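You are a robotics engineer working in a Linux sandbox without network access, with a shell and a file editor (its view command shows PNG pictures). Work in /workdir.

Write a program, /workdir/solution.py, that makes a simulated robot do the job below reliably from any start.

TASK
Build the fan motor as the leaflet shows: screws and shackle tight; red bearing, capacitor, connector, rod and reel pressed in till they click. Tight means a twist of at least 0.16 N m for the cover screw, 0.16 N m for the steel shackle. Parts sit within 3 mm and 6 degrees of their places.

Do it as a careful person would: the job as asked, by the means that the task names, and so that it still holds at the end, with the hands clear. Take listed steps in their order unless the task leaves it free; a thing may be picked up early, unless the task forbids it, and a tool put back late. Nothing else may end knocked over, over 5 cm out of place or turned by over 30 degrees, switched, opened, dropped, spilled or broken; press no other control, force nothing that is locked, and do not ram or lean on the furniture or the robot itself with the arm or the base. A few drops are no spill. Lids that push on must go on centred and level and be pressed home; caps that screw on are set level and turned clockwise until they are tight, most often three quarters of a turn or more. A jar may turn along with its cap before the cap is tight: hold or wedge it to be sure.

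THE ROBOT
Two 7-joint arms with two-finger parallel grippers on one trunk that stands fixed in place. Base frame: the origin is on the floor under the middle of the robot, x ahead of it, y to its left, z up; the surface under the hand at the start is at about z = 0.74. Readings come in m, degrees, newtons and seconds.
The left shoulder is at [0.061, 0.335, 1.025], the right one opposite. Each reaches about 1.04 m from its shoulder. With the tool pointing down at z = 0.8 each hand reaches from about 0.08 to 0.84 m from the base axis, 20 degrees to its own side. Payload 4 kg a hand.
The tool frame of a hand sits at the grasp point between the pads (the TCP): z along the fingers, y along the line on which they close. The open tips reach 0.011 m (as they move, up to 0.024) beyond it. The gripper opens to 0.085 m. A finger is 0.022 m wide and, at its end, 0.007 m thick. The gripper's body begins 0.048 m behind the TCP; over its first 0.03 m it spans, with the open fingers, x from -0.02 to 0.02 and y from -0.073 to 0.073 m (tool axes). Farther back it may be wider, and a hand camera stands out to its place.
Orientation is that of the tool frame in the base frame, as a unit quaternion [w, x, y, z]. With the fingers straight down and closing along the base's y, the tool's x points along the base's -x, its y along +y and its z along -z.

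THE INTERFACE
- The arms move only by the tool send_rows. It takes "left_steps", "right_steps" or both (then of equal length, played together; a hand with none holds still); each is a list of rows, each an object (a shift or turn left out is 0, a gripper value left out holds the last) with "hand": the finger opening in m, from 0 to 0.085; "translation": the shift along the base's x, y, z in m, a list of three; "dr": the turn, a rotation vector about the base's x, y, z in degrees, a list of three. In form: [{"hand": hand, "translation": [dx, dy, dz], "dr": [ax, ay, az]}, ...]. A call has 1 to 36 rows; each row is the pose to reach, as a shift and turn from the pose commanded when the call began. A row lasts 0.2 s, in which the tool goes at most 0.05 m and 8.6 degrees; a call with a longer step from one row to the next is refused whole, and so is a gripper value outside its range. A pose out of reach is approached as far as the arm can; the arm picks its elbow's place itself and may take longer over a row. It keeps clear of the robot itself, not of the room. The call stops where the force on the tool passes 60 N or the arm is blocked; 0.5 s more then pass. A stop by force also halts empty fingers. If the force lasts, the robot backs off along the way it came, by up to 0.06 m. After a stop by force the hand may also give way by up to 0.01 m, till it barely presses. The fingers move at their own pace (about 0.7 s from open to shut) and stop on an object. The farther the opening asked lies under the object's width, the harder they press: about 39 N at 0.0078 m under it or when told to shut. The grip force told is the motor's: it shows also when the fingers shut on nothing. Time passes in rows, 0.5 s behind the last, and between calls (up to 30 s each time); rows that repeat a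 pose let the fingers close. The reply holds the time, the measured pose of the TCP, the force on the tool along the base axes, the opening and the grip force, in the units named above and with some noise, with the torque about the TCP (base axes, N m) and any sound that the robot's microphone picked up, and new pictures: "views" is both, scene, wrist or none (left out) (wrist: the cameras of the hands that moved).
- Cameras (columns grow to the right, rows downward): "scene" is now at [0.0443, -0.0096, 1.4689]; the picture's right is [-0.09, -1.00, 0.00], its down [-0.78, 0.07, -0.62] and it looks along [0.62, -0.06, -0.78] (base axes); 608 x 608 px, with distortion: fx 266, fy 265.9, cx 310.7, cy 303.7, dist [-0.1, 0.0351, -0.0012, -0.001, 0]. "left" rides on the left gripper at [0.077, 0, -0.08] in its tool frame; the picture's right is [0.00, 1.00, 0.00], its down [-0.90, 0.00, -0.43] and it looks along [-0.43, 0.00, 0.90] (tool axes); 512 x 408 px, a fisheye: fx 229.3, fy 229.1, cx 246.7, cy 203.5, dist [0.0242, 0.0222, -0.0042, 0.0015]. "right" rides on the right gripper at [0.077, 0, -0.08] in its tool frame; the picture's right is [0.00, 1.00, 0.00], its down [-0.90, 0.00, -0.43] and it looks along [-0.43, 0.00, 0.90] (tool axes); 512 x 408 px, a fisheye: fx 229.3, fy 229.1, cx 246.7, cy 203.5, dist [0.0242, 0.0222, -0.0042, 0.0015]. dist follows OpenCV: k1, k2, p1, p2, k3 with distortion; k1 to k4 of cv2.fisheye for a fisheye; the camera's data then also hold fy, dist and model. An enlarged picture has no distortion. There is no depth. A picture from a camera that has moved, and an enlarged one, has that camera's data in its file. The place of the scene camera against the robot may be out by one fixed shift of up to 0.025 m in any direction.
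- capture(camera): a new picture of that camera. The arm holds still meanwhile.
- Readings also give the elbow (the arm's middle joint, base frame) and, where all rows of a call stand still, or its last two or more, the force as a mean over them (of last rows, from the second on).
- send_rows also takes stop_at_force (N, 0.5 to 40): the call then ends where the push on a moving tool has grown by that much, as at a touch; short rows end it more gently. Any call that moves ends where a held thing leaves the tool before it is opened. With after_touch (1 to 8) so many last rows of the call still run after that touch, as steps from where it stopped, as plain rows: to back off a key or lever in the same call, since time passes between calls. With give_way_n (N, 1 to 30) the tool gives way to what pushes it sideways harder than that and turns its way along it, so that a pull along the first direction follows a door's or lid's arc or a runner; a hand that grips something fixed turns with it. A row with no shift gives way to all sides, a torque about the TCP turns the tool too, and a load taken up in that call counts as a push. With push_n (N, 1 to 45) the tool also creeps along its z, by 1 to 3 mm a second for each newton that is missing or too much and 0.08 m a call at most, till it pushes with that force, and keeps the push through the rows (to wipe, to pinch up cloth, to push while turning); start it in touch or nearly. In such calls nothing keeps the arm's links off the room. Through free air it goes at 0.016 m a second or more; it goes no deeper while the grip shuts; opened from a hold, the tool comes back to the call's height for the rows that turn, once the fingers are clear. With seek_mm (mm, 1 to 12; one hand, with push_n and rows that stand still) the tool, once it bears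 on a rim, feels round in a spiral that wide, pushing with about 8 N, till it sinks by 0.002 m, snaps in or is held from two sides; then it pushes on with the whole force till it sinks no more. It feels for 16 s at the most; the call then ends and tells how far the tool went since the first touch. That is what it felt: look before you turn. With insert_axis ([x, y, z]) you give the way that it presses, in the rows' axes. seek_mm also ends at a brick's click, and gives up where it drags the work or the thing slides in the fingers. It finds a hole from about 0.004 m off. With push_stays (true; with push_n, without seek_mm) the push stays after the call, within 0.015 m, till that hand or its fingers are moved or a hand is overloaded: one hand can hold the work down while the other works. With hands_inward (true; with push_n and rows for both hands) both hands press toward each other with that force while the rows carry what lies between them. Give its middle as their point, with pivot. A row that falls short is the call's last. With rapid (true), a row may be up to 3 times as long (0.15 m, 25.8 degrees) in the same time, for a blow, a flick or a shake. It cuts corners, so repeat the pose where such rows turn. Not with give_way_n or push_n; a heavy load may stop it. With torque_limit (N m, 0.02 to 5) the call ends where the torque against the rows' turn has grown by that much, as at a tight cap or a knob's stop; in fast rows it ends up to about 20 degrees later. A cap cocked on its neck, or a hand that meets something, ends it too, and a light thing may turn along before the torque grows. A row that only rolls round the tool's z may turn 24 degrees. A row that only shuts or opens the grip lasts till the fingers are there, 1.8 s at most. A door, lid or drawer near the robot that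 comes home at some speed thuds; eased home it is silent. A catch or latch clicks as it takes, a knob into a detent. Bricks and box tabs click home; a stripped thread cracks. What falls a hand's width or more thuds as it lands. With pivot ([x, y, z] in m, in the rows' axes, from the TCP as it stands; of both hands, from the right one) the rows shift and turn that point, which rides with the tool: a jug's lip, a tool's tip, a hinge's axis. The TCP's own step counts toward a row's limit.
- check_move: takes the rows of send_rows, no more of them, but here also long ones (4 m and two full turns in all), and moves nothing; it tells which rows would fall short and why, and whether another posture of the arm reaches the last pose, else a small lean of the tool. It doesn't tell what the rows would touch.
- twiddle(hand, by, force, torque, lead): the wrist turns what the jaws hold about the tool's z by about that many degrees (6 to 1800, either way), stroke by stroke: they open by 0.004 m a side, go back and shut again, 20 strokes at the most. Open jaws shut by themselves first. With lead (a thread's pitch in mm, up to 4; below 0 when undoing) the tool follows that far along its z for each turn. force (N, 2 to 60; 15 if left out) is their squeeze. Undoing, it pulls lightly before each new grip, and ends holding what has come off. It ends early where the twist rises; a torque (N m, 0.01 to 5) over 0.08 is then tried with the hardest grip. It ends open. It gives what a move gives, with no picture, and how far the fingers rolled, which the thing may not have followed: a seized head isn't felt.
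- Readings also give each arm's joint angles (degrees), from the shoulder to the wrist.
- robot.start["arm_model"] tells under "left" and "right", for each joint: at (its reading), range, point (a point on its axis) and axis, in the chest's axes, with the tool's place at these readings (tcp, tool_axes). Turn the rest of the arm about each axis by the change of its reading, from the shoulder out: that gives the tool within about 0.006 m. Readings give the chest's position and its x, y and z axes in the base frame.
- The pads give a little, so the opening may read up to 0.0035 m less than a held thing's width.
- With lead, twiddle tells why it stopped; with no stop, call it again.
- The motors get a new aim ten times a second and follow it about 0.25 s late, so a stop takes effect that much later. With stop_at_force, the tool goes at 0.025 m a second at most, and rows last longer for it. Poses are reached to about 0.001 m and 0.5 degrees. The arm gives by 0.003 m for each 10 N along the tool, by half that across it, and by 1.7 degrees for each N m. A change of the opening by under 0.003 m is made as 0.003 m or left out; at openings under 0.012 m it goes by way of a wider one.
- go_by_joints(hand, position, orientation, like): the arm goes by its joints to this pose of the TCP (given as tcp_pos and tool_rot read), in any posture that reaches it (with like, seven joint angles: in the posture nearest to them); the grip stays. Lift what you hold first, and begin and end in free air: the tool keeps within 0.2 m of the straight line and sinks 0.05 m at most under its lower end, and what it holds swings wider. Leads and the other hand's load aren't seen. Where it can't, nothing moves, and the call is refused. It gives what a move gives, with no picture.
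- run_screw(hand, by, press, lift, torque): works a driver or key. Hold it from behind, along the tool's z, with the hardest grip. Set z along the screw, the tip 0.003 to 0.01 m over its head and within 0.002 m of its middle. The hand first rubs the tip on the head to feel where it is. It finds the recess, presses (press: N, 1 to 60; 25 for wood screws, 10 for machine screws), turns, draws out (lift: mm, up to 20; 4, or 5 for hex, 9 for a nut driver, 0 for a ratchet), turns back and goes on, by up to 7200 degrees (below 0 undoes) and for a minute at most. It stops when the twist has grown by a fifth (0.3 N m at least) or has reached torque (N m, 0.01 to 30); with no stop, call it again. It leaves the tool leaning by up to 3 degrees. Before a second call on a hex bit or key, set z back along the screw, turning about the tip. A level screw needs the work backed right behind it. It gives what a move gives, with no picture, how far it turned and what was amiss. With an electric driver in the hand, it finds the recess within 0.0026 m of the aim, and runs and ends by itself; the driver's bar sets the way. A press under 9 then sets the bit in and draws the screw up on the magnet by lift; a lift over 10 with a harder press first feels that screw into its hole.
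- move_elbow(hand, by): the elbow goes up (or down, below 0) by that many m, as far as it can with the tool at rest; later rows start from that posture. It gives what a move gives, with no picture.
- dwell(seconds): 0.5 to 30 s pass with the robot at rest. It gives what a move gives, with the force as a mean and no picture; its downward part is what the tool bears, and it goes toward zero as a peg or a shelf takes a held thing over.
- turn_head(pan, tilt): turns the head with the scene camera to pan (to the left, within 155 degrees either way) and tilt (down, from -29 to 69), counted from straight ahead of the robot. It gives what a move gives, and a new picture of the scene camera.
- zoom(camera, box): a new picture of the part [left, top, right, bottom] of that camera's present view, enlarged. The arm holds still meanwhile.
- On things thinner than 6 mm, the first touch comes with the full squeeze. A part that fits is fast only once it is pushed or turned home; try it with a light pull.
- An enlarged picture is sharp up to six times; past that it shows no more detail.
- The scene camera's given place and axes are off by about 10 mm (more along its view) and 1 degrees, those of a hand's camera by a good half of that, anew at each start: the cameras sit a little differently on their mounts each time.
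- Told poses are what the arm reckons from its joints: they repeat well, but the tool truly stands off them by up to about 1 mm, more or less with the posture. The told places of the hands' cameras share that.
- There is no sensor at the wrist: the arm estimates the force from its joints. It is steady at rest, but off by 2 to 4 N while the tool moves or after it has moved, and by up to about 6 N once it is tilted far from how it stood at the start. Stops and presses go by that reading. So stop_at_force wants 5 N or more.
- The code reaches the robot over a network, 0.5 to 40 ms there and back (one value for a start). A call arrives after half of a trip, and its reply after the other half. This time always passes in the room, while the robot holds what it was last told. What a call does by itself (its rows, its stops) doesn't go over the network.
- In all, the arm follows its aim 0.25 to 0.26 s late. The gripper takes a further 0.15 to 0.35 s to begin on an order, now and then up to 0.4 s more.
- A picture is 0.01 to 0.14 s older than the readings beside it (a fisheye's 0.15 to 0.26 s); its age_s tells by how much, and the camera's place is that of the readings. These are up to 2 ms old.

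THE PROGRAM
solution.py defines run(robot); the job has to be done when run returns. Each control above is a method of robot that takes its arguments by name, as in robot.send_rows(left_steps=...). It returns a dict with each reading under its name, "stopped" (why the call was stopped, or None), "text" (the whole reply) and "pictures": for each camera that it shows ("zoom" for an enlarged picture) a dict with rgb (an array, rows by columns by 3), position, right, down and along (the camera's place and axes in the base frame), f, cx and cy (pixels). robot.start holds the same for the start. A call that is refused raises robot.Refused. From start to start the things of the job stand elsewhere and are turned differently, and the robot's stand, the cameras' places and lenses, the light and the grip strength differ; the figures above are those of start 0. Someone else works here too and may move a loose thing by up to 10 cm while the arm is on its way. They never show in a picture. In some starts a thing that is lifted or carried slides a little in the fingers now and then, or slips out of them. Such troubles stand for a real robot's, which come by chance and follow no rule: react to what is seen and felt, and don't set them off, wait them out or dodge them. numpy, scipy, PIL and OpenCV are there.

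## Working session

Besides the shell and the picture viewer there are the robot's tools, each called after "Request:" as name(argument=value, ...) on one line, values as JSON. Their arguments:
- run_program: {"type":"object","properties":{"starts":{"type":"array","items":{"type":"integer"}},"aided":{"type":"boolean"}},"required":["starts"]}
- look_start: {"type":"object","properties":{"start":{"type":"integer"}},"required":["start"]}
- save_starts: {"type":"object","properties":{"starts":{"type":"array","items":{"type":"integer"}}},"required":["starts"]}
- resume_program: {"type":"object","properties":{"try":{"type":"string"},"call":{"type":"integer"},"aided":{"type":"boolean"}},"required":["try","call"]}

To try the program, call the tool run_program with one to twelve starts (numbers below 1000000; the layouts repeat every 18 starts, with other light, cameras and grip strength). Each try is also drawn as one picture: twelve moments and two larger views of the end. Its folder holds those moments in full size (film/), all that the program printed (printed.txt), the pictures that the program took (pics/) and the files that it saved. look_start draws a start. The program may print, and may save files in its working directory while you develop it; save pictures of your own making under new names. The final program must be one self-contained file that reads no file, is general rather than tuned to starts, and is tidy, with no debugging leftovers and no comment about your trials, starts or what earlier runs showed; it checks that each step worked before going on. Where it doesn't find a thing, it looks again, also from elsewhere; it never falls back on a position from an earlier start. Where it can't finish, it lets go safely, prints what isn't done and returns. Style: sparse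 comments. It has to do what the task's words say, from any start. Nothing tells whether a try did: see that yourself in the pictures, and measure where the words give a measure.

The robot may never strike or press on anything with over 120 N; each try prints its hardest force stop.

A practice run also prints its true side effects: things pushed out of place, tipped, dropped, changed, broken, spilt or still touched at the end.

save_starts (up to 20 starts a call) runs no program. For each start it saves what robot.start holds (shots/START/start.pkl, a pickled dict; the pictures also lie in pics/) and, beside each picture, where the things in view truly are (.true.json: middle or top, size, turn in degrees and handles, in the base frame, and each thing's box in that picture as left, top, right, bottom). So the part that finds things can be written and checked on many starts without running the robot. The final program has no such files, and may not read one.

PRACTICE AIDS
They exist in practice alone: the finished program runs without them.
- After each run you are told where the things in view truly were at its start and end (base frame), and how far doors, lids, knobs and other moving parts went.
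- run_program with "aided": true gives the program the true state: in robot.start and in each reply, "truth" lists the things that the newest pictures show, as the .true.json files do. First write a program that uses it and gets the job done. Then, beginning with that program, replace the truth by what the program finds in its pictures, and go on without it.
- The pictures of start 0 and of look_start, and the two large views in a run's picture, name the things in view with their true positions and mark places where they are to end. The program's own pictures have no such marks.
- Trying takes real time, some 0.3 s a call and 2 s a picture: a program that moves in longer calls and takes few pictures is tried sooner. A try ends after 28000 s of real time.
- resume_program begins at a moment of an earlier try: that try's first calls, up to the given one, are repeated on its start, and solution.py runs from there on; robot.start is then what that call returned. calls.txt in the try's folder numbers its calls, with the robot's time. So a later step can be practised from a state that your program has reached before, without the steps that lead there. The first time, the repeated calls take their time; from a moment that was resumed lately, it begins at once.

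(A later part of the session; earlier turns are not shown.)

Request:
run_program(starts=[62,59,66,68,55,58,69,70,71,54,61,56], aided=true)

```text
start 62: the program ran to its end; ended at 2532 s after 1459 calls; force stops 0; side effects: none; picture: runs/034_start62/film.png
truly, at the start (base frame, m): rotor ring middle [0.527, 0.268, 0.759], turned 1.0 degrees; copper stator middle [0.704, 0.14, 0.802], turned -90.0 degrees; brass spacer middle [0.451, -0.085, 0.75], turned -119.0 degrees; blue bearing middle [0.705, -0.099, 0.757], turned 87.0 degrees; top motor cover middle [0.672, -0.315, 0.769], turned -90.0 degrees; white bracket middle [0.534, 0.11, 0.763], turned -90.0 degrees; brown canopy middle [0.714, 0.285, 0.791], turned -90.0 degrees; red bearing middle [0.609, 0.15, 0.757], turned -24.0 degrees; cover screw middle [0.544, -0.25, 0.76], turned -90.0 degrees; cover screw middle [0.544, -0.285, 0.76], turned -90.0 degrees; yellow capacitor middle [0.778, -0.111, 0.76], turned 11.0 degrees; green connector middle [0.463, -0.178, 0.758], turned 114.0 degrees; short down rod middle [0.734, -0.165, 0.821], turned -90.0 degrees; steel shackle middle [0.54, -0.427, 0.766], turned -103.0 degrees; rubber reel middle [0.544, -0.34, 0.769], turned -90.0 degrees; cross screwdriver middle [0.487, -0.315, 0.767], turned -90.0 degrees
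truly, at the end (base frame, m): rotor ring middle [0.584, -0.039, 0.781], turned -19.0 degrees; copper stator middle [0.585, -0.038, 0.804], turned -97.0 degrees; brass spacer middle [0.585, -0.039, 0.796], turned -86.0 degrees; blue bearing middle [0.585, -0.039, 0.805], turned 115.0 degrees; top motor cover middle [0.578, -0.039, 0.798], turned -94.0 degrees; white bracket middle [0.585, -0.038, 0.82], turned -97.0 degrees; brown canopy middle [0.585, -0.038, 0.855], turned -152.0 degrees; red bearing middle [0.584, -0.038, 0.761], turned -27.0 degrees; cover screw middle [0.5, -0.033, 0.781], turned 40.0 degrees; cover screw middle [0.622, -0.115, 0.781], turned 49.0 degrees; yellow capacitor middle [0.582, -0.063, 0.834], turned 83.0 degrees; green connector middle [0.588, -0.014, 0.83], turned 83.0 degrees; short down rod middle [0.585, -0.038, 0.9], turned -88.0 degrees; steel shackle middle [0.585, -0.038, 0.981], turned 8.0 degrees; rubber reel middle [0.584, -0.038, 0.996], turned 6.0 degrees; cross screwdriver middle [0.487, -0.316, 0.767], turned -90.0 degrees
fitting the canopy: the canopy is no longer where it was
The fan motor is built.
END sim 2532.2 real 4926

start 59: the program ran to its end; ended at 2297 s after 1416 calls; force stops 0; side effects: none; picture: runs/034_start59/film.png
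truly, at the start (base frame, m): rotor ring middle [0.452, 0.385, 0.759], turned 18.0 degrees; copper stator middle [0.604, 0.19, 0.802], turned -90.0 degrees; brass spacer middle [0.705, -0.123, 0.744], turned -83.0 degrees; blue bearing middle [0.446, -0.109, 0.757], turned -82.0 degrees; top motor cover middle [0.571, -0.265, 0.769], turned -90.0 degrees; white bracket middle [0.439, 0.167, 0.763], turned 92.0 degrees; brown canopy middle [0.674, 0.408, 0.786], turned 76.0 degrees; red bearing middle [0.476, 0.249, 0.757], turned 101.0 degrees; cover screw middle [0.444, -0.2, 0.76], turned -90.0 degrees; yellow capacitor middle [0.627, 0.005, 0.76], turned 32.0 degrees; green connector middle [0.341, 0.033, 0.749], turned -169.0 degrees; short down rod middle [0.634, -0.115, 0.821], turned -90.0 degrees; steel shackle middle [0.528, -0.413, 0.755], turned 173.0 degrees; rubber reel middle [0.444, -0.29, 0.769], turned -90.0 degrees; cross screwdriver middle [0.387, -0.265, 0.767], turned -90.0 degrees; lower motor cover middle [0.477, 0.01, 0.766], turned -90.0 degrees
truly, at the end (base frame, m): rotor ring middle [0.484, 0.012, 0.781], turned 17.0 degrees; copper stator middle [0.485, 0.012, 0.805], turned -84.0 degrees; brass spacer middle [0.484, 0.012, 0.796], turned -101.0 degrees; blue bearing middle [0.485, 0.012, 0.805], turned -87.0 degrees; top motor cover middle [0.477, 0.013, 0.798], turned -89.0 degrees; white bracket middle [0.485, 0.012, 0.82], turned -89.0 degrees; brown canopy middle [0.675, 0.409, 0.786], turned 76.0 degrees; red bearing middle [0.485, 0.012, 0.761], turned 101.0 degrees; cover screw middle [0.526, 0.086, 0.781], turned -138.0 degrees; cover screw middle [0.4, 0.011, 0.781], turned 54.0 degrees; cover screw middle [0.529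, -0.061, 0.781], turned 110.0 degrees; yellow capacitor middle [0.485, -0.013, 0.834], turned 90.0 degrees; green connector middle [0.484, 0.037, 0.83], turned 90.0 degrees; short down rod middle [0.485, 0.012, 0.9], turned -40.0 degrees; steel shackle middle [0.528, -0.413, 0.755], turned 173.0 degrees; rubber reel middle [0.444, -0.29, 0.769], turned -90.0 degrees
fitting the rod: the rod is nowhere to be seen
fitting the rod: the rod is nowhere to be seen
fitting the rod: the rod is nowhere to be seen
fitting the rod: the rod is nowhere to be seen
fitting the rod: the rod is nowhere to be seen
fitting the rod: the rod is nowhere to be seen
fitting the rod: the rod is nowhere to be seen
fitting the rod: the rod is nowhere to be seen
fitting the rod: the rod is nowhere to be seen
fitting the rod: the rod is nowhere to be seen
fitting the rod: the rod is nowhere to be seen
fitting the rod: the rod is nowhere to be seen
fitting the rod: the rod is nowhere to be seen
Giving up: fitting the rod did not succeed. Not fitted: rod, canopy, shackle, reel. Not tight: nothing.
END sim 2296.9 real 4372

start 66: the program ran to its end; ended at 2573 s after 1585 calls; force stops 0; side effects: none; picture: runs/034_start66/film.png
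truly, at the start (base frame, m): rotor ring middle [0.354, 0.31, 0.759], turned -90.0 degrees; copper stator middle [0.504, 0.19, 0.802], turned -90.0 degrees; brass spacer middle [0.516, -0.066, 0.756], turned -119.0 degrees; blue bearing middle [0.534, 0.01, 0.757], turned -90.0 degrees; top motor cover middle [0.472, -0.265, 0.769], turned -90.0 degrees; white bracket middle [0.334, 0.16, 0.763], turned -90.0 degrees; brown canopy middle [0.531, 0.366, 0.791], turned -173.0 degrees; red bearing middle [0.531, 0.09, 0.757], turned 72.0 degrees; cover screw middle [0.272, 0.053, 0.755], turned 62.0 degrees; cover screw middle [0.475, -0.371, 0.755], turned -82.0 degrees; cover screw middle [0.383, -0.389, 0.748], turned -121.0 degrees; yellow capacitor middle [0.454, -0.14, 0.76], turned 23.0 degrees; green connector middle [0.244, -0.016, 0.749], turned -176.0 degrees; short down rod middle [0.534, -0.115, 0.821], turned -90.0 degrees; steel shackle middle [0.344, -0.345, 0.777], turned -90.0 degrees; rubber reel middle [0.344, -0.29, 0.769], turned -90.0 degrees
truly, at the end (base frame, m): rotor ring middle [0.385, 0.012, 0.781], turned -138.0 degrees; copper stator middle [0.384, 0.012, 0.804], turned -105.0 degrees; brass spacer middle [0.384, 0.012, 0.796], turned -85.0 degrees; blue bearing middle [0.384, 0.012, 0.805], turned -103.0 degrees; top motor cover middle [0.377, 0.012, 0.798], turned -92.0 degrees; white bracket middle [0.384, 0.012, 0.82], turned -103.0 degrees; brown canopy middle [0.384, 0.012, 0.855], turned 166.0 degrees; red bearing middle [0.385, 0.012, 0.761], turned 71.0 degrees; cover screw middle [0.3, 0.014, 0.781], turned -11.0 degrees; cover screw middle [0.429, 0.084, 0.781], turned -118.0 degrees; cover screw middle [0.425, -0.063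, 0.781], turned -154.0 degrees; yellow capacitor middle [0.379, -0.013, 0.834], turned 78.0 degrees; green connector middle [0.39, 0.036, 0.83], turned 77.0 degrees; short down rod middle [0.384, 0.012, 0.9], turned -90.0 degrees; steel shackle middle [0.384, 0.012, 0.981], turned 76.0 degrees; rubber reel middle [0.384, 0.012, 0.996], turned -103.0 degrees
fitting the stator: the left arm stopped: stopped in row 3 (left hand): the held thing left the tool; the commanded pose is now the measured one
fitting the canopy: the left arm stopped: stopped in row 4 (left hand): the held thing left the tool; the commanded pose is now the measured one
The fan motor is built.
END sim 2573.4 real 4762

start 68: the program ran to its end; ended at 2494 s after 1527 calls; force stops 0; side effects: none; picture: runs/034_start68/film.png
truly, at the start (base frame, m): rotor ring middle [0.446, 0.395, 0.759], turned 81.0 degrees; copper stator middle [0.604, 0.19, 0.802], turned -90.0 degrees; brass spacer middle [0.678, 0.048, 0.756], turned -42.0 degrees; blue bearing middle [0.351, 0.197, 0.753], turned 81.0 degrees; top motor cover middle [0.572, -0.265, 0.769], turned -90.0 degrees; white bracket middle [0.483, 0.177, 0.762], turned 96.0 degrees; brown canopy middle [0.688, 0.375, 0.787], turned 161.0 degrees; red bearing middle [0.634, 0.075, 0.757], turned -90.0 degrees; cover screw middle [0.444, -0.2, 0.76], turned -90.0 degrees; yellow capacitor middle [0.593, -0.068, 0.76], turned 29.0 degrees; green connector middle [0.659, -0.021, 0.758], turned -3.0 degrees; short down rod middle [0.634, -0.115, 0.821], turned -90.0 degrees; steel shackle middle [0.443, -0.358, 0.766], turned -7.0 degrees; rubber reel middle [0.444, -0.29, 0.769], turned -90.0 degrees; cross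 screwdriver middle [0.387, -0.265, 0.767], turned -90.0 degrees; lower motor cover middle [0.477, 0.01, 0.766], turned -90.0 degrees
truly, at the end (base frame, m): rotor ring middle [0.485, 0.011, 0.781], turned 66.0 degrees; copper stator middle [0.484, 0.011, 0.804], turned -92.0 degrees; blue bearing middle [0.485, 0.012, 0.805], turned 62.0 degrees; top motor cover middle [0.478, 0.012, 0.798], turned -90.0 degrees; white bracket middle [0.485, 0.012, 0.82], turned -91.0 degrees; brown canopy middle [0.484, 0.012, 0.855], turned 150.0 degrees; red bearing middle [0.484, 0.011, 0.761], turned -93.0 degrees; cover screw middle [0.527, -0.063, 0.781], turned 95.0 degrees; cover screw middle [0.399, 0.011, 0.781], turned -122.0 degrees; yellow capacitor middle [0.484, -0.014, 0.834], turned -91.0 degrees; green connector middle [0.485, 0.036, 0.831], turned -91.0 degrees; short down rod middle [0.484, 0.011, 0.9], turned -91.0 degrees; steel shackle middle [0.484, 0.011, 0.982], turned 106.0 degrees; rubber reel middle [0.484, 0.011, 0.997], turned -73.0 degrees; cross screwdriver middle [0.388, -0.264, 0.767], turned -90.0 degrees
fitting the screw 1: the fingers are in the way of the screw
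The fan motor is built.
END sim 2493.5 real 4949

start 55: the program ran to its end; ended at 2692 s after 1596 calls; force stops 0; side effects: none; picture: runs/034_start55/film.png
truly, at the start (base frame, m): rotor ring middle [0.317, 0.451, 0.759], turned 123.0 degrees; copper stator middle [0.504, 0.29, 0.802], turned -90.0 degrees; brass spacer middle [0.251, 0.086, 0.75], turned 5.0 degrees; blue bearing middle [0.498, 0.121, 0.757], turned 4.0 degrees; top motor cover middle [0.472, -0.165, 0.769], turned -90.0 degrees; white bracket middle [0.334, 0.26, 0.763], turned -90.0 degrees; brown canopy middle [0.514, 0.435, 0.791], turned -90.0 degrees; red bearing middle [0.412, 0.292, 0.757], turned 178.0 degrees; cover screw middle [0.272, 0.128, 0.755], turned -105.0 degrees; cover screw middle [0.344, -0.1, 0.76], turned -90.0 degrees; cover screw middle [0.479, -0.274, 0.755], turned -88.0 degrees; yellow capacitor middle [0.319, -0.298, 0.748], turned 91.0 degrees; green connector middle [0.441, -0.016, 0.758], turned -179.0 degrees; short down rod middle [0.534, -0.015, 0.821], turned -90.0 degrees; steel shackle middle [0.344, -0.245, 0.777], turned -90.0 degrees; rubber reel middle [0.386, -0.338, 0.757], turned -2.0 degrees
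truly, at the end (base frame, m): rotor ring middle [0.386, 0.111, 0.781], turned 63.0 degrees; copper stator middle [0.385, 0.111, 0.804], turned -89.0 degrees; brass spacer middle [0.385, 0.111, 0.796], turned -11.0 degrees; blue bearing middle [0.386, 0.111, 0.805], turned 0.0 degrees; top motor cover middle [0.379, 0.111, 0.798], turned -90.0 degrees; white bracket middle [0.385, 0.112, 0.82], turned -92.0 degrees; brown canopy middle [0.385, 0.111, 0.855], turned -103.0 degrees; red bearing middle [0.385, 0.111, 0.761], turned 175.0 degrees; cover screw middle [0.428, 0.185, 0.781], turned -159.0 degrees; cover screw middle [0.3, 0.112, 0.781], turned 17.0 degrees; cover screw middle [0.427, 0.037, 0.781], turned 119.0 degrees; yellow capacitor middle [0.384, 0.086, 0.834], turned -92.0 degrees; green connector middle [0.386, 0.136, 0.83], turned -92.0 degrees; short down rod middle [0.385, 0.111, 0.9], turned -94.0 degrees; steel shackle middle [0.385, 0.111, 0.981], turned -92.0 degrees; rubber reel middle [0.385, 0.111, 0.996], turned -93.0 degrees
fitting the red bearing: the left arm stopped: stopped in row 4 (left hand): the held thing left the tool; the commanded pose is now the measured one
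The fan motor is built.
END sim 2692.4 real 5047

start 58: the program ran to its end; ended at 2539 s after 1608 calls; force stops 0; side effects: cf can is still touched; picture: runs/034_start58/film.png
truly, at the start (base frame, m): rotor ring middle [0.313, 0.253, 0.759], turned 78.0 degrees; copper stator middle [0.504, 0.09, 0.802], turned -90.0 degrees; brass spacer middle [0.602, -0.19, 0.744], turned -54.0 degrees; blue bearing middle [0.496, -0.168, 0.757], turned 15.0 degrees; top motor cover middle [0.472, -0.365, 0.769], turned -90.0 degrees; white bracket middle [0.334, 0.06, 0.763], turned -90.0 degrees; brown canopy middle [0.532, 0.228, 0.791], turned -177.0 degrees; red bearing middle [0.534, -0.025, 0.757], turned -90.0 degrees; cover screw middle [0.252, -0.234, 0.748], turned -175.0 degrees; cover screw middle [0.352, -0.367, 0.755], turned -156.0 degrees; cover screw middle [0.313, -0.499, 0.743], turned -33.0 degrees; yellow capacitor middle [0.491, -0.102, 0.76], turned 32.0 degrees; green connector middle [0.261, -0.155, 0.758], turned 180.0 degrees; short down rod middle [0.534, -0.215, 0.821], turned -90.0 degrees; steel shackle middle [0.344, -0.445, 0.777], turned -90.0 degrees; rubber reel middle [0.418, -0.539, 0.757], turned -178.0 degrees
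truly, at the end (base frame, m): rotor ring middle [0.385, -0.091, 0.781], turned 44.0 degrees; copper stator middle [0.385, -0.091, 0.805], turned -95.0 degrees; blue bearing middle [0.385, -0.091, 0.805], turned 4.0 degrees; top motor cover middle [0.377, -0.09, 0.798], turned -95.0 degrees; white bracket middle [0.385, -0.092, 0.82], turned -96.0 degrees; brown canopy middle [0.532, 0.228, 0.791], turned -177.0 degrees; red bearing middle [0.385, -0.091, 0.761], turned -93.0 degrees; cover screw middle [0.421, -0.169, 0.781], turned 128.0 degrees; cover screw middle [0.434, -0.022, 0.781], turned -134.0 degrees; cover screw middle [0.3, -0.084, 0.781], turned -90.0 degrees; yellow capacitor middle [0.362, -0.222, 1.055], turned 91.0 degrees; green connector middle [0.388, -0.068, 0.83], turned 84.0 degrees; short down rod middle [0.534, -0.215, 0.821], turned -90.0 degrees; steel shackle middle [0.344, -0.445, 0.777], turned -90.0 degrees; rubber reel middle [0.418, -0.539, 0.757], turned -178.0 degrees; cross screwdriver middle [0.288, -0.364, 0.767], turned -91.0 degrees
fitting the screw 1: the fingers did not close on the screw 1
fitting the screw 1: the fingers did not close on the screw 1
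fitting the capacitor: the right arm fell short
fitting the capacitor: the capacitor is nowhere to be seen
fitting the capacitor: the capacitor is nowhere to be seen
fitting the capacitor: the capacitor is nowhere to be seen
fitting the capacitor: the capacitor is nowhere to be seen
fitting the capacitor: the capacitor is nowhere to be seen
fitting the capacitor: the capacitor is nowhere to be seen
fitting the capacitor: the capacitor is nowhere to be seen
fitting the capacitor: the capacitor is nowhere to be seen
fitting the capacitor: the capacitor is nowhere to be seen
fitting the capacitor: the capacitor is nowhere to be seen
fitting the capacitor: the capacitor is nowhere to be seen
fitting the capacitor: the capacitor is nowhere to be seen
Giving up: fitting the capacitor did not succeed. Not fitted: capacitor, rod, canopy, shackle, reel. Not tight: nothing.
END sim 2538.9 real 4482

start 69: the program ran to its end; ended at 2346 s after 1399 calls; force stops 0; side effects: none; picture: runs/034_start69/film.png
truly, at the start (base frame, m): rotor ring middle [0.504, 0.41, 0.759], turned -90.0 degrees; copper stator middle [0.654, 0.29, 0.802], turned -90.0 degrees; brass spacer middle [0.716, -0.055, 0.756], turned -3.0 degrees; blue bearing middle [0.721, 0.154, 0.757], turned -147.0 degrees; top motor cover middle [0.622, -0.165, 0.769], turned -90.0 degrees; white bracket middle [0.484, 0.26, 0.763], turned -90.0 degrees; brown canopy middle [0.663, 0.484, 0.791], turned -176.0 degrees; red bearing middle [0.653, 0.192, 0.757], turned 115.0 degrees; yellow capacitor middle [0.721, 0.041, 0.76], turned 1.0 degrees; green connector middle [0.594, -0.011, 0.758], turned -160.0 degrees; short down rod middle [0.684, -0.015, 0.821], turned -90.0 degrees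; steel shackle middle [0.494, -0.245, 0.777], turned -90.0 degrees; rubber reel middle [0.494, -0.19, 0.769], turned -90.0 degrees; cross screwdriver middle [0.437, -0.165, 0.767], turned -90.0 degrees; lower motor cover middle [0.527, 0.11, 0.766], turned -90.0 degrees; fan job board middle [0.569, 0.11, 0.754], turned -90.0 degrees
truly, at the end (base frame, m): rotor ring middle [0.536, 0.11, 0.781], turned -94.0 degrees; copper stator middle [0.535, 0.11, 0.804], turned -91.0 degrees; blue bearing middle [0.535, 0.11, 0.805], turned -138.0 degrees; top motor cover middle [0.527, 0.11, 0.798], turned -92.0 degrees; white bracket middle [0.535, 0.11, 0.82], turned -89.0 degrees; brown canopy middle [0.535, 0.111, 0.854], turned -157.0 degrees; red bearing middle [0.535, 0.11, 0.761], turned 111.0 degrees; cover screw middle [0.58, 0.182, 0.781], turned -168.0 degrees; cover screw middle [0.45, 0.113, 0.781], turned -32.0 degrees; yellow capacitor middle [0.535, 0.085, 0.834], turned -89.0 degrees; green connector middle [0.534, 0.135, 0.83], turned -90.0 degrees; short down rod middle [0.535, 0.11, 0.899], turned -88.0 degrees; steel shackle middle [0.535, 0.11, 0.98], turned 110.0 degrees; rubber reel middle [0.535, 0.11, 0.995], turned -69.0 degrees; cross screwdriver middle [0.44, -0.167, 0.767], turned -88.0 degrees
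fitting the screw 1: the fingers are in the way of the screw
fitting the screw 2: the fingers are in the way of the screw
fitting the shackle: the fingers did not close on the shackle
The fan motor is built.
END sim 2346.2 real 4562

start 70: the program ran to its end; ended at 2556 s after 1607 calls; force stops 0; side effects: none; picture: runs/034_start70/film.png
truly, at the start (base frame, m): rotor ring middle [0.554, 0.26, 0.759], turned -90.0 degrees; copper stator middle [0.704, 0.14, 0.802], turned -90.0 degrees; brass spacer middle [0.778, 0.023, 0.756], turned 94.0 degrees; blue bearing middle [0.702, -0.048, 0.757], turned -136.0 degrees; top motor cover middle [0.672, -0.315, 0.769], turned -90.0 degrees; white bracket middle [0.534, 0.11, 0.763], turned -90.0 degrees; brown canopy middle [0.716, 0.348, 0.791], turned 116.0 degrees; red bearing middle [0.734, 0.025, 0.757], turned -90.0 degrees; yellow capacitor middle [0.561, -0.179, 0.76], turned 24.0 degrees; green connector middle [0.678, -0.192, 0.758], turned 105.0 degrees; short down rod middle [0.734, -0.165, 0.821], turned -90.0 degrees; steel shackle middle [0.544, -0.395, 0.777], turned -90.0 degrees; rubber reel middle [0.544, -0.34, 0.769], turned -90.0 degrees; cross screwdriver middle [0.487, -0.315, 0.767], turned -90.0 degrees; lower motor cover middle [0.577, -0.04, 0.766], turned -90.0 degrees; fan job board middle [0.619, -0.04, 0.754], turned -90.0 degrees
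truly, at the end (base frame, m): rotor ring middle [0.585, -0.039, 0.781], turned -91.0 degrees; copper stator middle [0.584, -0.04, 0.804], turned -131.0 degrees; brass spacer middle [0.585, -0.04, 0.796], turned 19.0 degrees; blue bearing middle [0.585, -0.039, 0.805], turned -178.0 degrees; top motor cover middle [0.577, -0.038, 0.798], turned -96.0 degrees; white bracket middle [0.585, -0.039, 0.82], turned -135.0 degrees; brown canopy middle [0.585, -0.039, 0.855], turned 61.0 degrees; red bearing middle [0.585, -0.04, 0.761], turned -100.0 degrees; cover screw middle [0.62, -0.117, 0.781], turned -23.0 degrees; cover screw middle [0.5, -0.031, 0.781], turned 19.0 degrees; yellow capacitor middle [0.567, -0.057, 0.834], turned 45.0 degrees; green connector middle [0.602, -0.022, 0.83], turned 45.0 degrees; short down rod middle [0.584, -0.04, 0.9], turned -125.0 degrees; steel shackle middle [0.584, -0.04, 0.981], turned -127.0 degrees; rubber reel middle [0.584, -0.04, 0.996], turned -130.0 degrees; cross screwdriver middle [0.485, -0.316, 0.767], turned -89.0 degrees
fitting the ring: the left arm stopped: stopped in row 4 (left hand): the held thing left the tool; the commanded pose is now the measured one
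fitting the ring: the left arm stopped: stopped in row 4 (left hand): the held thing left the tool; the commanded pose is now the measured one
fitting the ring: the left arm stopped: stopped in row 6 (left hand): the held thing left the tool; the commanded pose is now the measured one
fitting the ring: the left arm stopped: stopped in row 6 (left hand): the held thing left the tool; the commanded pose is now the measured one
fitting the ring: the left arm stopped: stopped in row 5 (left hand): the held thing left the tool; the commanded pose is now the measured one
fitting the ring: the left arm stopped: stopped in row 5 (left hand): the held thing left the tool; the commanded pose is now the measured one
fitting the ring: the left arm stopped: stopped in row 4 (left hand): the held thing left the tool; the commanded pose is now the measured one
fitting the ring: the fingers are in the way of the ring
fitting the ring: the left arm stopped: stopped in row 3 (left hand): the held thing left the tool; the commanded pose is now the measured one
fitting the ring: the left arm stopped: stopped in row 3 (left hand): the held thing left the tool; the commanded pose is now the measured one
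fitting the ring: the left arm stopped: stopped in row 4 (left hand): the held thing left the tool; the commanded pose is now the measured one
The fan motor is built.
END sim 2556.2 real 4748

start 71: the program ran to its end; ended at 2591 s after 1425 calls; force stops 1, the hardest at 72 N; side effects: none; picture: runs/034_start71/film.png
truly, at the start (base frame, m): rotor ring middle [0.451, 0.248, 0.759], turned -91.0 degrees; copper stator middle [0.604, 0.09, 0.802], turned -90.0 degrees; brass spacer middle [0.411, -0.231, 0.756], turned 16.0 degrees; blue bearing middle [0.602, -0.104, 0.757], turned 108.0 degrees; top motor cover middle [0.572, -0.365, 0.769], turned -90.0 degrees; white bracket middle [0.477, 0.1, 0.762], turned -106.0 degrees; brown canopy middle [0.639, 0.253, 0.791], turned -88.0 degrees; red bearing middle [0.634, -0.025, 0.757], turned -90.0 degrees; cover screw middle [0.444, -0.3, 0.76], turned -90.0 degrees; cover screw middle [0.444, -0.335, 0.76], turned -90.0 degrees; yellow capacitor middle [0.53, -0.227, 0.76], turned 26.0 degrees; green connector middle [0.351, -0.003, 0.754], turned -180.0 degrees; short down rod middle [0.634, -0.215, 0.821], turned -90.0 degrees; steel shackle middle [0.444, -0.445, 0.777], turned -90.0 degrees; rubber reel middle [0.444, -0.39, 0.769], turned -90.0 degrees; cross screwdriver middle [0.387, -0.365, 0.767], turned -90.0 degrees
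truly, at the end (base frame, m): rotor ring middle [0.485, -0.089, 0.781], turned -121.0 degrees; copper stator middle [0.485, -0.089, 0.804], turned -100.0 degrees; brass spacer middle [0.485, -0.09, 0.796], turned 14.0 degrees; blue bearing middle [0.485, -0.09, 0.805], turned 111.0 degrees; top motor cover middle [0.477, -0.09, 0.798], turned -93.0 degrees; white bracket middle [0.485, -0.089, 0.82], turned -91.0 degrees; brown canopy middle [0.484, -0.09, 0.855], turned -99.0 degrees; red bearing middle [0.485, -0.089, 0.761], turned -95.0 degrees; cover screw middle [0.523, -0.165, 0.781], turned 117.0 degrees; cover screw middle [0.4, -0.084, 0.781], turned 88.0 degrees; cover screw middle [0.532, -0.018, 0.781], turned 125.0 degrees; yellow capacitor middle [0.484, -0.115, 0.834], turned 88.0 degrees; green connector middle [0.485, -0.065, 0.83], turned 89.0 degrees; short down rod middle [0.485, -0.089, 0.9], turned -103.0 degrees; steel shackle middle [0.485, -0.089, 0.981], turned -100.0 degrees; rubber reel middle [0.485, -0.089, 0.996], turned -98.0 degrees
fitting the stator: the stator does not go into its place
fitting the cover: the fingers did not close on the cover
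fitting the cover: the right arm stopped: stopped in row 3 (right hand): the force on the tool passed its limit at 72 N (the readings are from after the stop); the commanded pose is now the measured one
The fan motor is built.
END sim 2591.1 real 5059

start 54: the program ran to its end; ended at 1403 s after 1026 calls; force stops 0; side effects: none; picture: runs/034_start54/film.png
truly, at the start (base frame, m): rotor ring middle [0.413, 0.305, 0.758], turned 176.0 degrees; copper stator middle [0.554, 0.09, 0.802], turned -90.0 degrees; brass spacer middle [0.501, -0.206, 0.756], turned -141.0 degrees; blue bearing middle [0.6, -0.09, 0.757], turned 28.0 degrees; top motor cover middle [0.522, -0.365, 0.769], turned -90.0 degrees; white bracket middle [0.384, 0.06, 0.763], turned -90.0 degrees; brown canopy middle [0.6, 0.229, 0.791], turned 13.0 degrees; red bearing middle [0.584, -0.025, 0.757], turned -90.0 degrees; cover screw middle [0.416, -0.443, 0.755], turned -64.0 degrees; cover screw middle [0.416, -0.5, 0.743], turned 8.0 degrees; yellow capacitor middle [0.55, -0.121, 0.76], turned 25.0 degrees; green connector middle [0.325, -0.217, 0.758], turned 89.0 degrees; short down rod middle [0.584, -0.215, 0.821], turned -90.0 degrees; steel shackle middle [0.47, -0.511, 0.755], turned 175.0 degrees; rubber reel middle [0.394, -0.39, 0.769], turned -90.0 degrees; cross screwdriver middle [0.337, -0.365, 0.767], turned -90.0 degrees
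truly, at the end (base frame, m): rotor ring middle [0.435, -0.089, 0.781], turned 176.0 degrees; copper stator middle [0.434, -0.09, 0.805], turned -88.0 degrees; brass spacer middle [0.435, -0.09, 0.796], turned -126.0 degrees; blue bearing middle [0.434, -0.089, 0.805], turned 30.0 degrees; top motor cover middle [0.427, -0.09, 0.798], turned -89.0 degrees; white bracket middle [0.384, 0.06, 0.763], turned -90.0 degrees; brown canopy middle [0.6, 0.229, 0.791], turned 12.0 degrees; red bearing middle [0.434, -0.09, 0.761], turned -87.0 degrees; cover screw middle [0.476, -0.016, 0.786], turned 30.0 degrees; cover screw middle [0.454, 0.139, 0.755], turned -109.0 degrees; yellow capacitor middle [0.55, -0.121, 0.76], turned -178.0 degrees; green connector middle [0.325, -0.217, 0.758], turned 114.0 degrees; short down rod middle [0.584, -0.215, 0.821], turned -90.0 degrees; steel shackle middle [0.47, -0.511, 0.755], turned 175.0 degrees; rubber reel middle [0.394, -0.39, 0.769], turned -90.0 degrees; cross screwdriver middle [0.337, -0.365, 0.767], turned -90.0 degrees
Giving up: fitting the screw 3 did not succeed. Not fitted: screw 3, bracket, connector, capacitor, rod, canopy, shackle, reel. Not tight: screw 1, screw 2, screw 3.
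END sim 1403.3 real 2498

start 61: the program ran to its end; ended at 2378 s after 1418 calls; force stops 0; side effects: cf can is still touched; picture: runs/034_start61/film.png
truly, at the start (base frame, m): rotor ring middle [0.392, 0.387, 0.759], turned -5.0 degrees; copper stator middle [0.573, 0.193, 0.802], turned 167.0 degrees; brass spacer middle [0.422, -0.148, 0.756], turned -164.0 degrees; blue bearing middle [0.531, -0.133, 0.757], turned 17.0 degrees; top motor cover middle [0.522, -0.265, 0.769], turned -90.0 degrees; white bracket middle [0.384, 0.16, 0.763], turned -90.0 degrees; brown canopy middle [0.564, 0.335, 0.791], turned -90.0 degrees; red bearing middle [0.584, 0.075, 0.757], turned -90.0 degrees; cover screw middle [0.296, -0.36, 0.743], turned 157.0 degrees; cover screw middle [0.394, -0.2, 0.76], turned -90.0 degrees; cover screw middle [0.394, -0.235, 0.76], turned -90.0 degrees; yellow capacitor middle [0.38, -0.127, 0.76], turned 25.0 degrees; green connector middle [0.297, -0.08, 0.753], turned 163.0 degrees; short down rod middle [0.584, -0.115, 0.821], turned -90.0 degrees; steel shackle middle [0.394, -0.345, 0.777], turned -90.0 degrees; rubber reel middle [0.394, -0.29, 0.769], turned -90.0 degrees
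truly, at the end (base frame, m): rotor ring middle [0.435, 0.01, 0.781], turned -15.0 degrees; copper stator middle [0.435, 0.01, 0.804], turned 166.0 degrees; brass spacer middle [0.435, 0.011, 0.796], turned -171.0 degrees; blue bearing middle [0.435, 0.01, 0.805], turned 16.0 degrees; top motor cover middle [0.428, 0.012, 0.798], turned -100.0 degrees; white bracket middle [0.435, 0.01, 0.82], turned -97.0 degrees; brown canopy middle [0.564, 0.336, 0.791], turned -90.0 degrees; red bearing middle [0.435, 0.011, 0.761], turned -99.0 degrees; cover screw middle [0.464, -0.069, 0.781], turned 97.0 degrees; cover screw middle [0.351, 0.025, 0.781], turned 1.0 degrees; cover screw middle [0.489, 0.076, 0.781], turned -171.0 degrees; yellow capacitor middle [0.376, -0.187, 1.055], turned 83.0 degrees; green connector middle [0.438, 0.034, 0.831], turned -98.0 degrees; short down rod middle [0.584, -0.114, 0.821], turned -90.0 degrees; steel shackle middle [0.394, -0.344, 0.777], turned -90.0 degrees; rubber reel middle [0.394, -0.289, 0.769], turned -90.0 degrees
fitting the screw 3: the screw 3 is no longer where it was
fitting the capacitor: the right arm fell short
fitting the capacitor: the capacitor is nowhere to be seen
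fitting the capacitor: the capacitor is nowhere to be seen
fitting the capacitor: the capacitor is nowhere to be seen
fitting the capacitor: the capacitor is nowhere to be seen
fitting the capacitor: the capacitor is nowhere to be seen
fitting the capacitor: the capacitor is nowhere to be seen
fitting the capacitor: the capacitor is nowhere to be seen
fitting the capacitor: the capacitor is nowhere to be seen
fitting the capacitor: the capacitor is nowhere to be seen
fitting the capacitor: the capacitor is nowhere to be seen
fitting the capacitor: the capacitor is nowhere to be seen
fitting the capacitor: the capacitor is nowhere to be seen
Giving up: fitting the capacitor did not succeed. Not fitted: capacitor, rod, canopy, shackle, reel. Not tight: nothing.
END sim 2377.9 real 4614

start 56: the program ran to its end; ended at 1446 s after 1098 calls; force stops 0; side effects: none; picture: runs/034_start56/film.png
truly, at the start (base frame, m): rotor ring middle [0.402, 0.412, 0.759], turned -92.0 degrees; copper stator middle [0.554, 0.24, 0.802], turned -90.0 degrees; brass spacer middle [0.581, 0.033, 0.756], turned 170.0 degrees; blue bearing middle [0.516, -0.062, 0.757], turned -59.0 degrees; top motor cover middle [0.522, -0.215, 0.769], turned -90.0 degrees; white bracket middle [0.384, 0.21, 0.763], turned -90.0 degrees; brown canopy middle [0.571, 0.406, 0.791], turned 26.0 degrees; red bearing middle [0.584, 0.125, 0.757], turned -90.0 degrees; cover screw middle [0.316, 0.048, 0.756], turned 126.0 degrees; cover screw middle [0.418, -0.174, 0.756], turned 77.0 degrees; cover screw middle [0.496, -0.323, 0.756], turned -144.0 degrees; yellow capacitor middle [0.659, -0.025, 0.753], turned 4.0 degrees; green connector middle [0.386, -0.092, 0.758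], turned 78.0 degrees; short down rod middle [0.584, -0.065, 0.821], turned -90.0 degrees; steel shackle middle [0.394, -0.295, 0.777], turned -90.0 degrees; rubber reel middle [0.394, -0.24, 0.769], turned -90.0 degrees
truly, at the end (base frame, m): rotor ring middle [0.434, 0.061, 0.781], turned -92.0 degrees; copper stator middle [0.435, 0.06, 0.805], turned -92.0 degrees; brass spacer middle [0.434, 0.06, 0.796], turned 166.0 degrees; blue bearing middle [0.435, 0.061, 0.805], turned -60.0 degrees; top motor cover middle [0.427, 0.061, 0.798], turned -89.0 degrees; white bracket middle [0.384, 0.21, 0.763], turned -90.0 degrees; brown canopy middle [0.571, 0.406, 0.791], turned 26.0 degrees; red bearing middle [0.434, 0.06, 0.761], turned -92.0 degrees; cover screw middle [0.553, 0.125, 0.755], turned -165.0 degrees; cover screw middle [0.476, 0.135, 0.786], turned 78.0 degrees; cover screw middle [0.478, -0.013, 0.786], turned -42.0 degrees; yellow capacitor middle [0.659, -0.025, 0.753], turned 4.0 degrees; green connector middle [0.386, -0.092, 0.758], turned 101.0 degrees; short down rod middle [0.584, -0.065, 0.821], turned -90.0 degrees; steel shackle middle [0.394, -0.295, 0.777], turned -90.0 degrees; rubber reel middle [0.394, -0.24, 0.769], turned -90.0 degrees
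fitting the spacer: the spacer is no longer where it was
fitting the spacer: the spacer is no longer where it was
fitting the spacer: the spacer is no longer where it was
Giving up: fitting the screw 3 did not succeed. Not fitted: screw 3, bracket, connector, capacitor, rod, canopy, shackle, reel. Not tight: screw 1, screw 2, screw 3.
END sim 1446.3 real 2631
```

```bash
cd /workdir; ls; ls runs | tail -20; cat /tmp/f.sh; wc -l src/*.py
```

```text
dev
pics
runs
shots
solution.py
src
start0
033_start42
033_start44
033_start45
033_start46
033_start47
033_start48
033_start49
033_start51
034_start54
034_start55
034_start56
034_start58
034_start59
034_start61
034_start62
034_start66
034_start68
034_start69
034_start70
034_start71
#!/bin/bash
# usage: f.sh run from_s to_s [regex]
awk -v a=$2 -v b=$3 '$1+0>=a && $1+0<=b' /workdir/runs/$1/log.txt | grep -E "${4:-.}" | awk '{$2=""; print}' | sed -E 's/stopped in row/S/; s/\((right|left) hand\): the torque[a-z ]*//; s/\[ +/[/g; s/ +\]/]/g' | tr -s ' ' | cut -c1-${W:-130}
   219 src/a_geom.py
   116 src/b_parts.py
   252 src/c_vision.py
   233 src/d_arm.py
   105 src/e_bench.py
   236 src/f_find.py
   281 src/g_plan.py
   231 src/h_look.py
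   224 src/i_hands.py
   457 src/j_job.py
  2354 total
```

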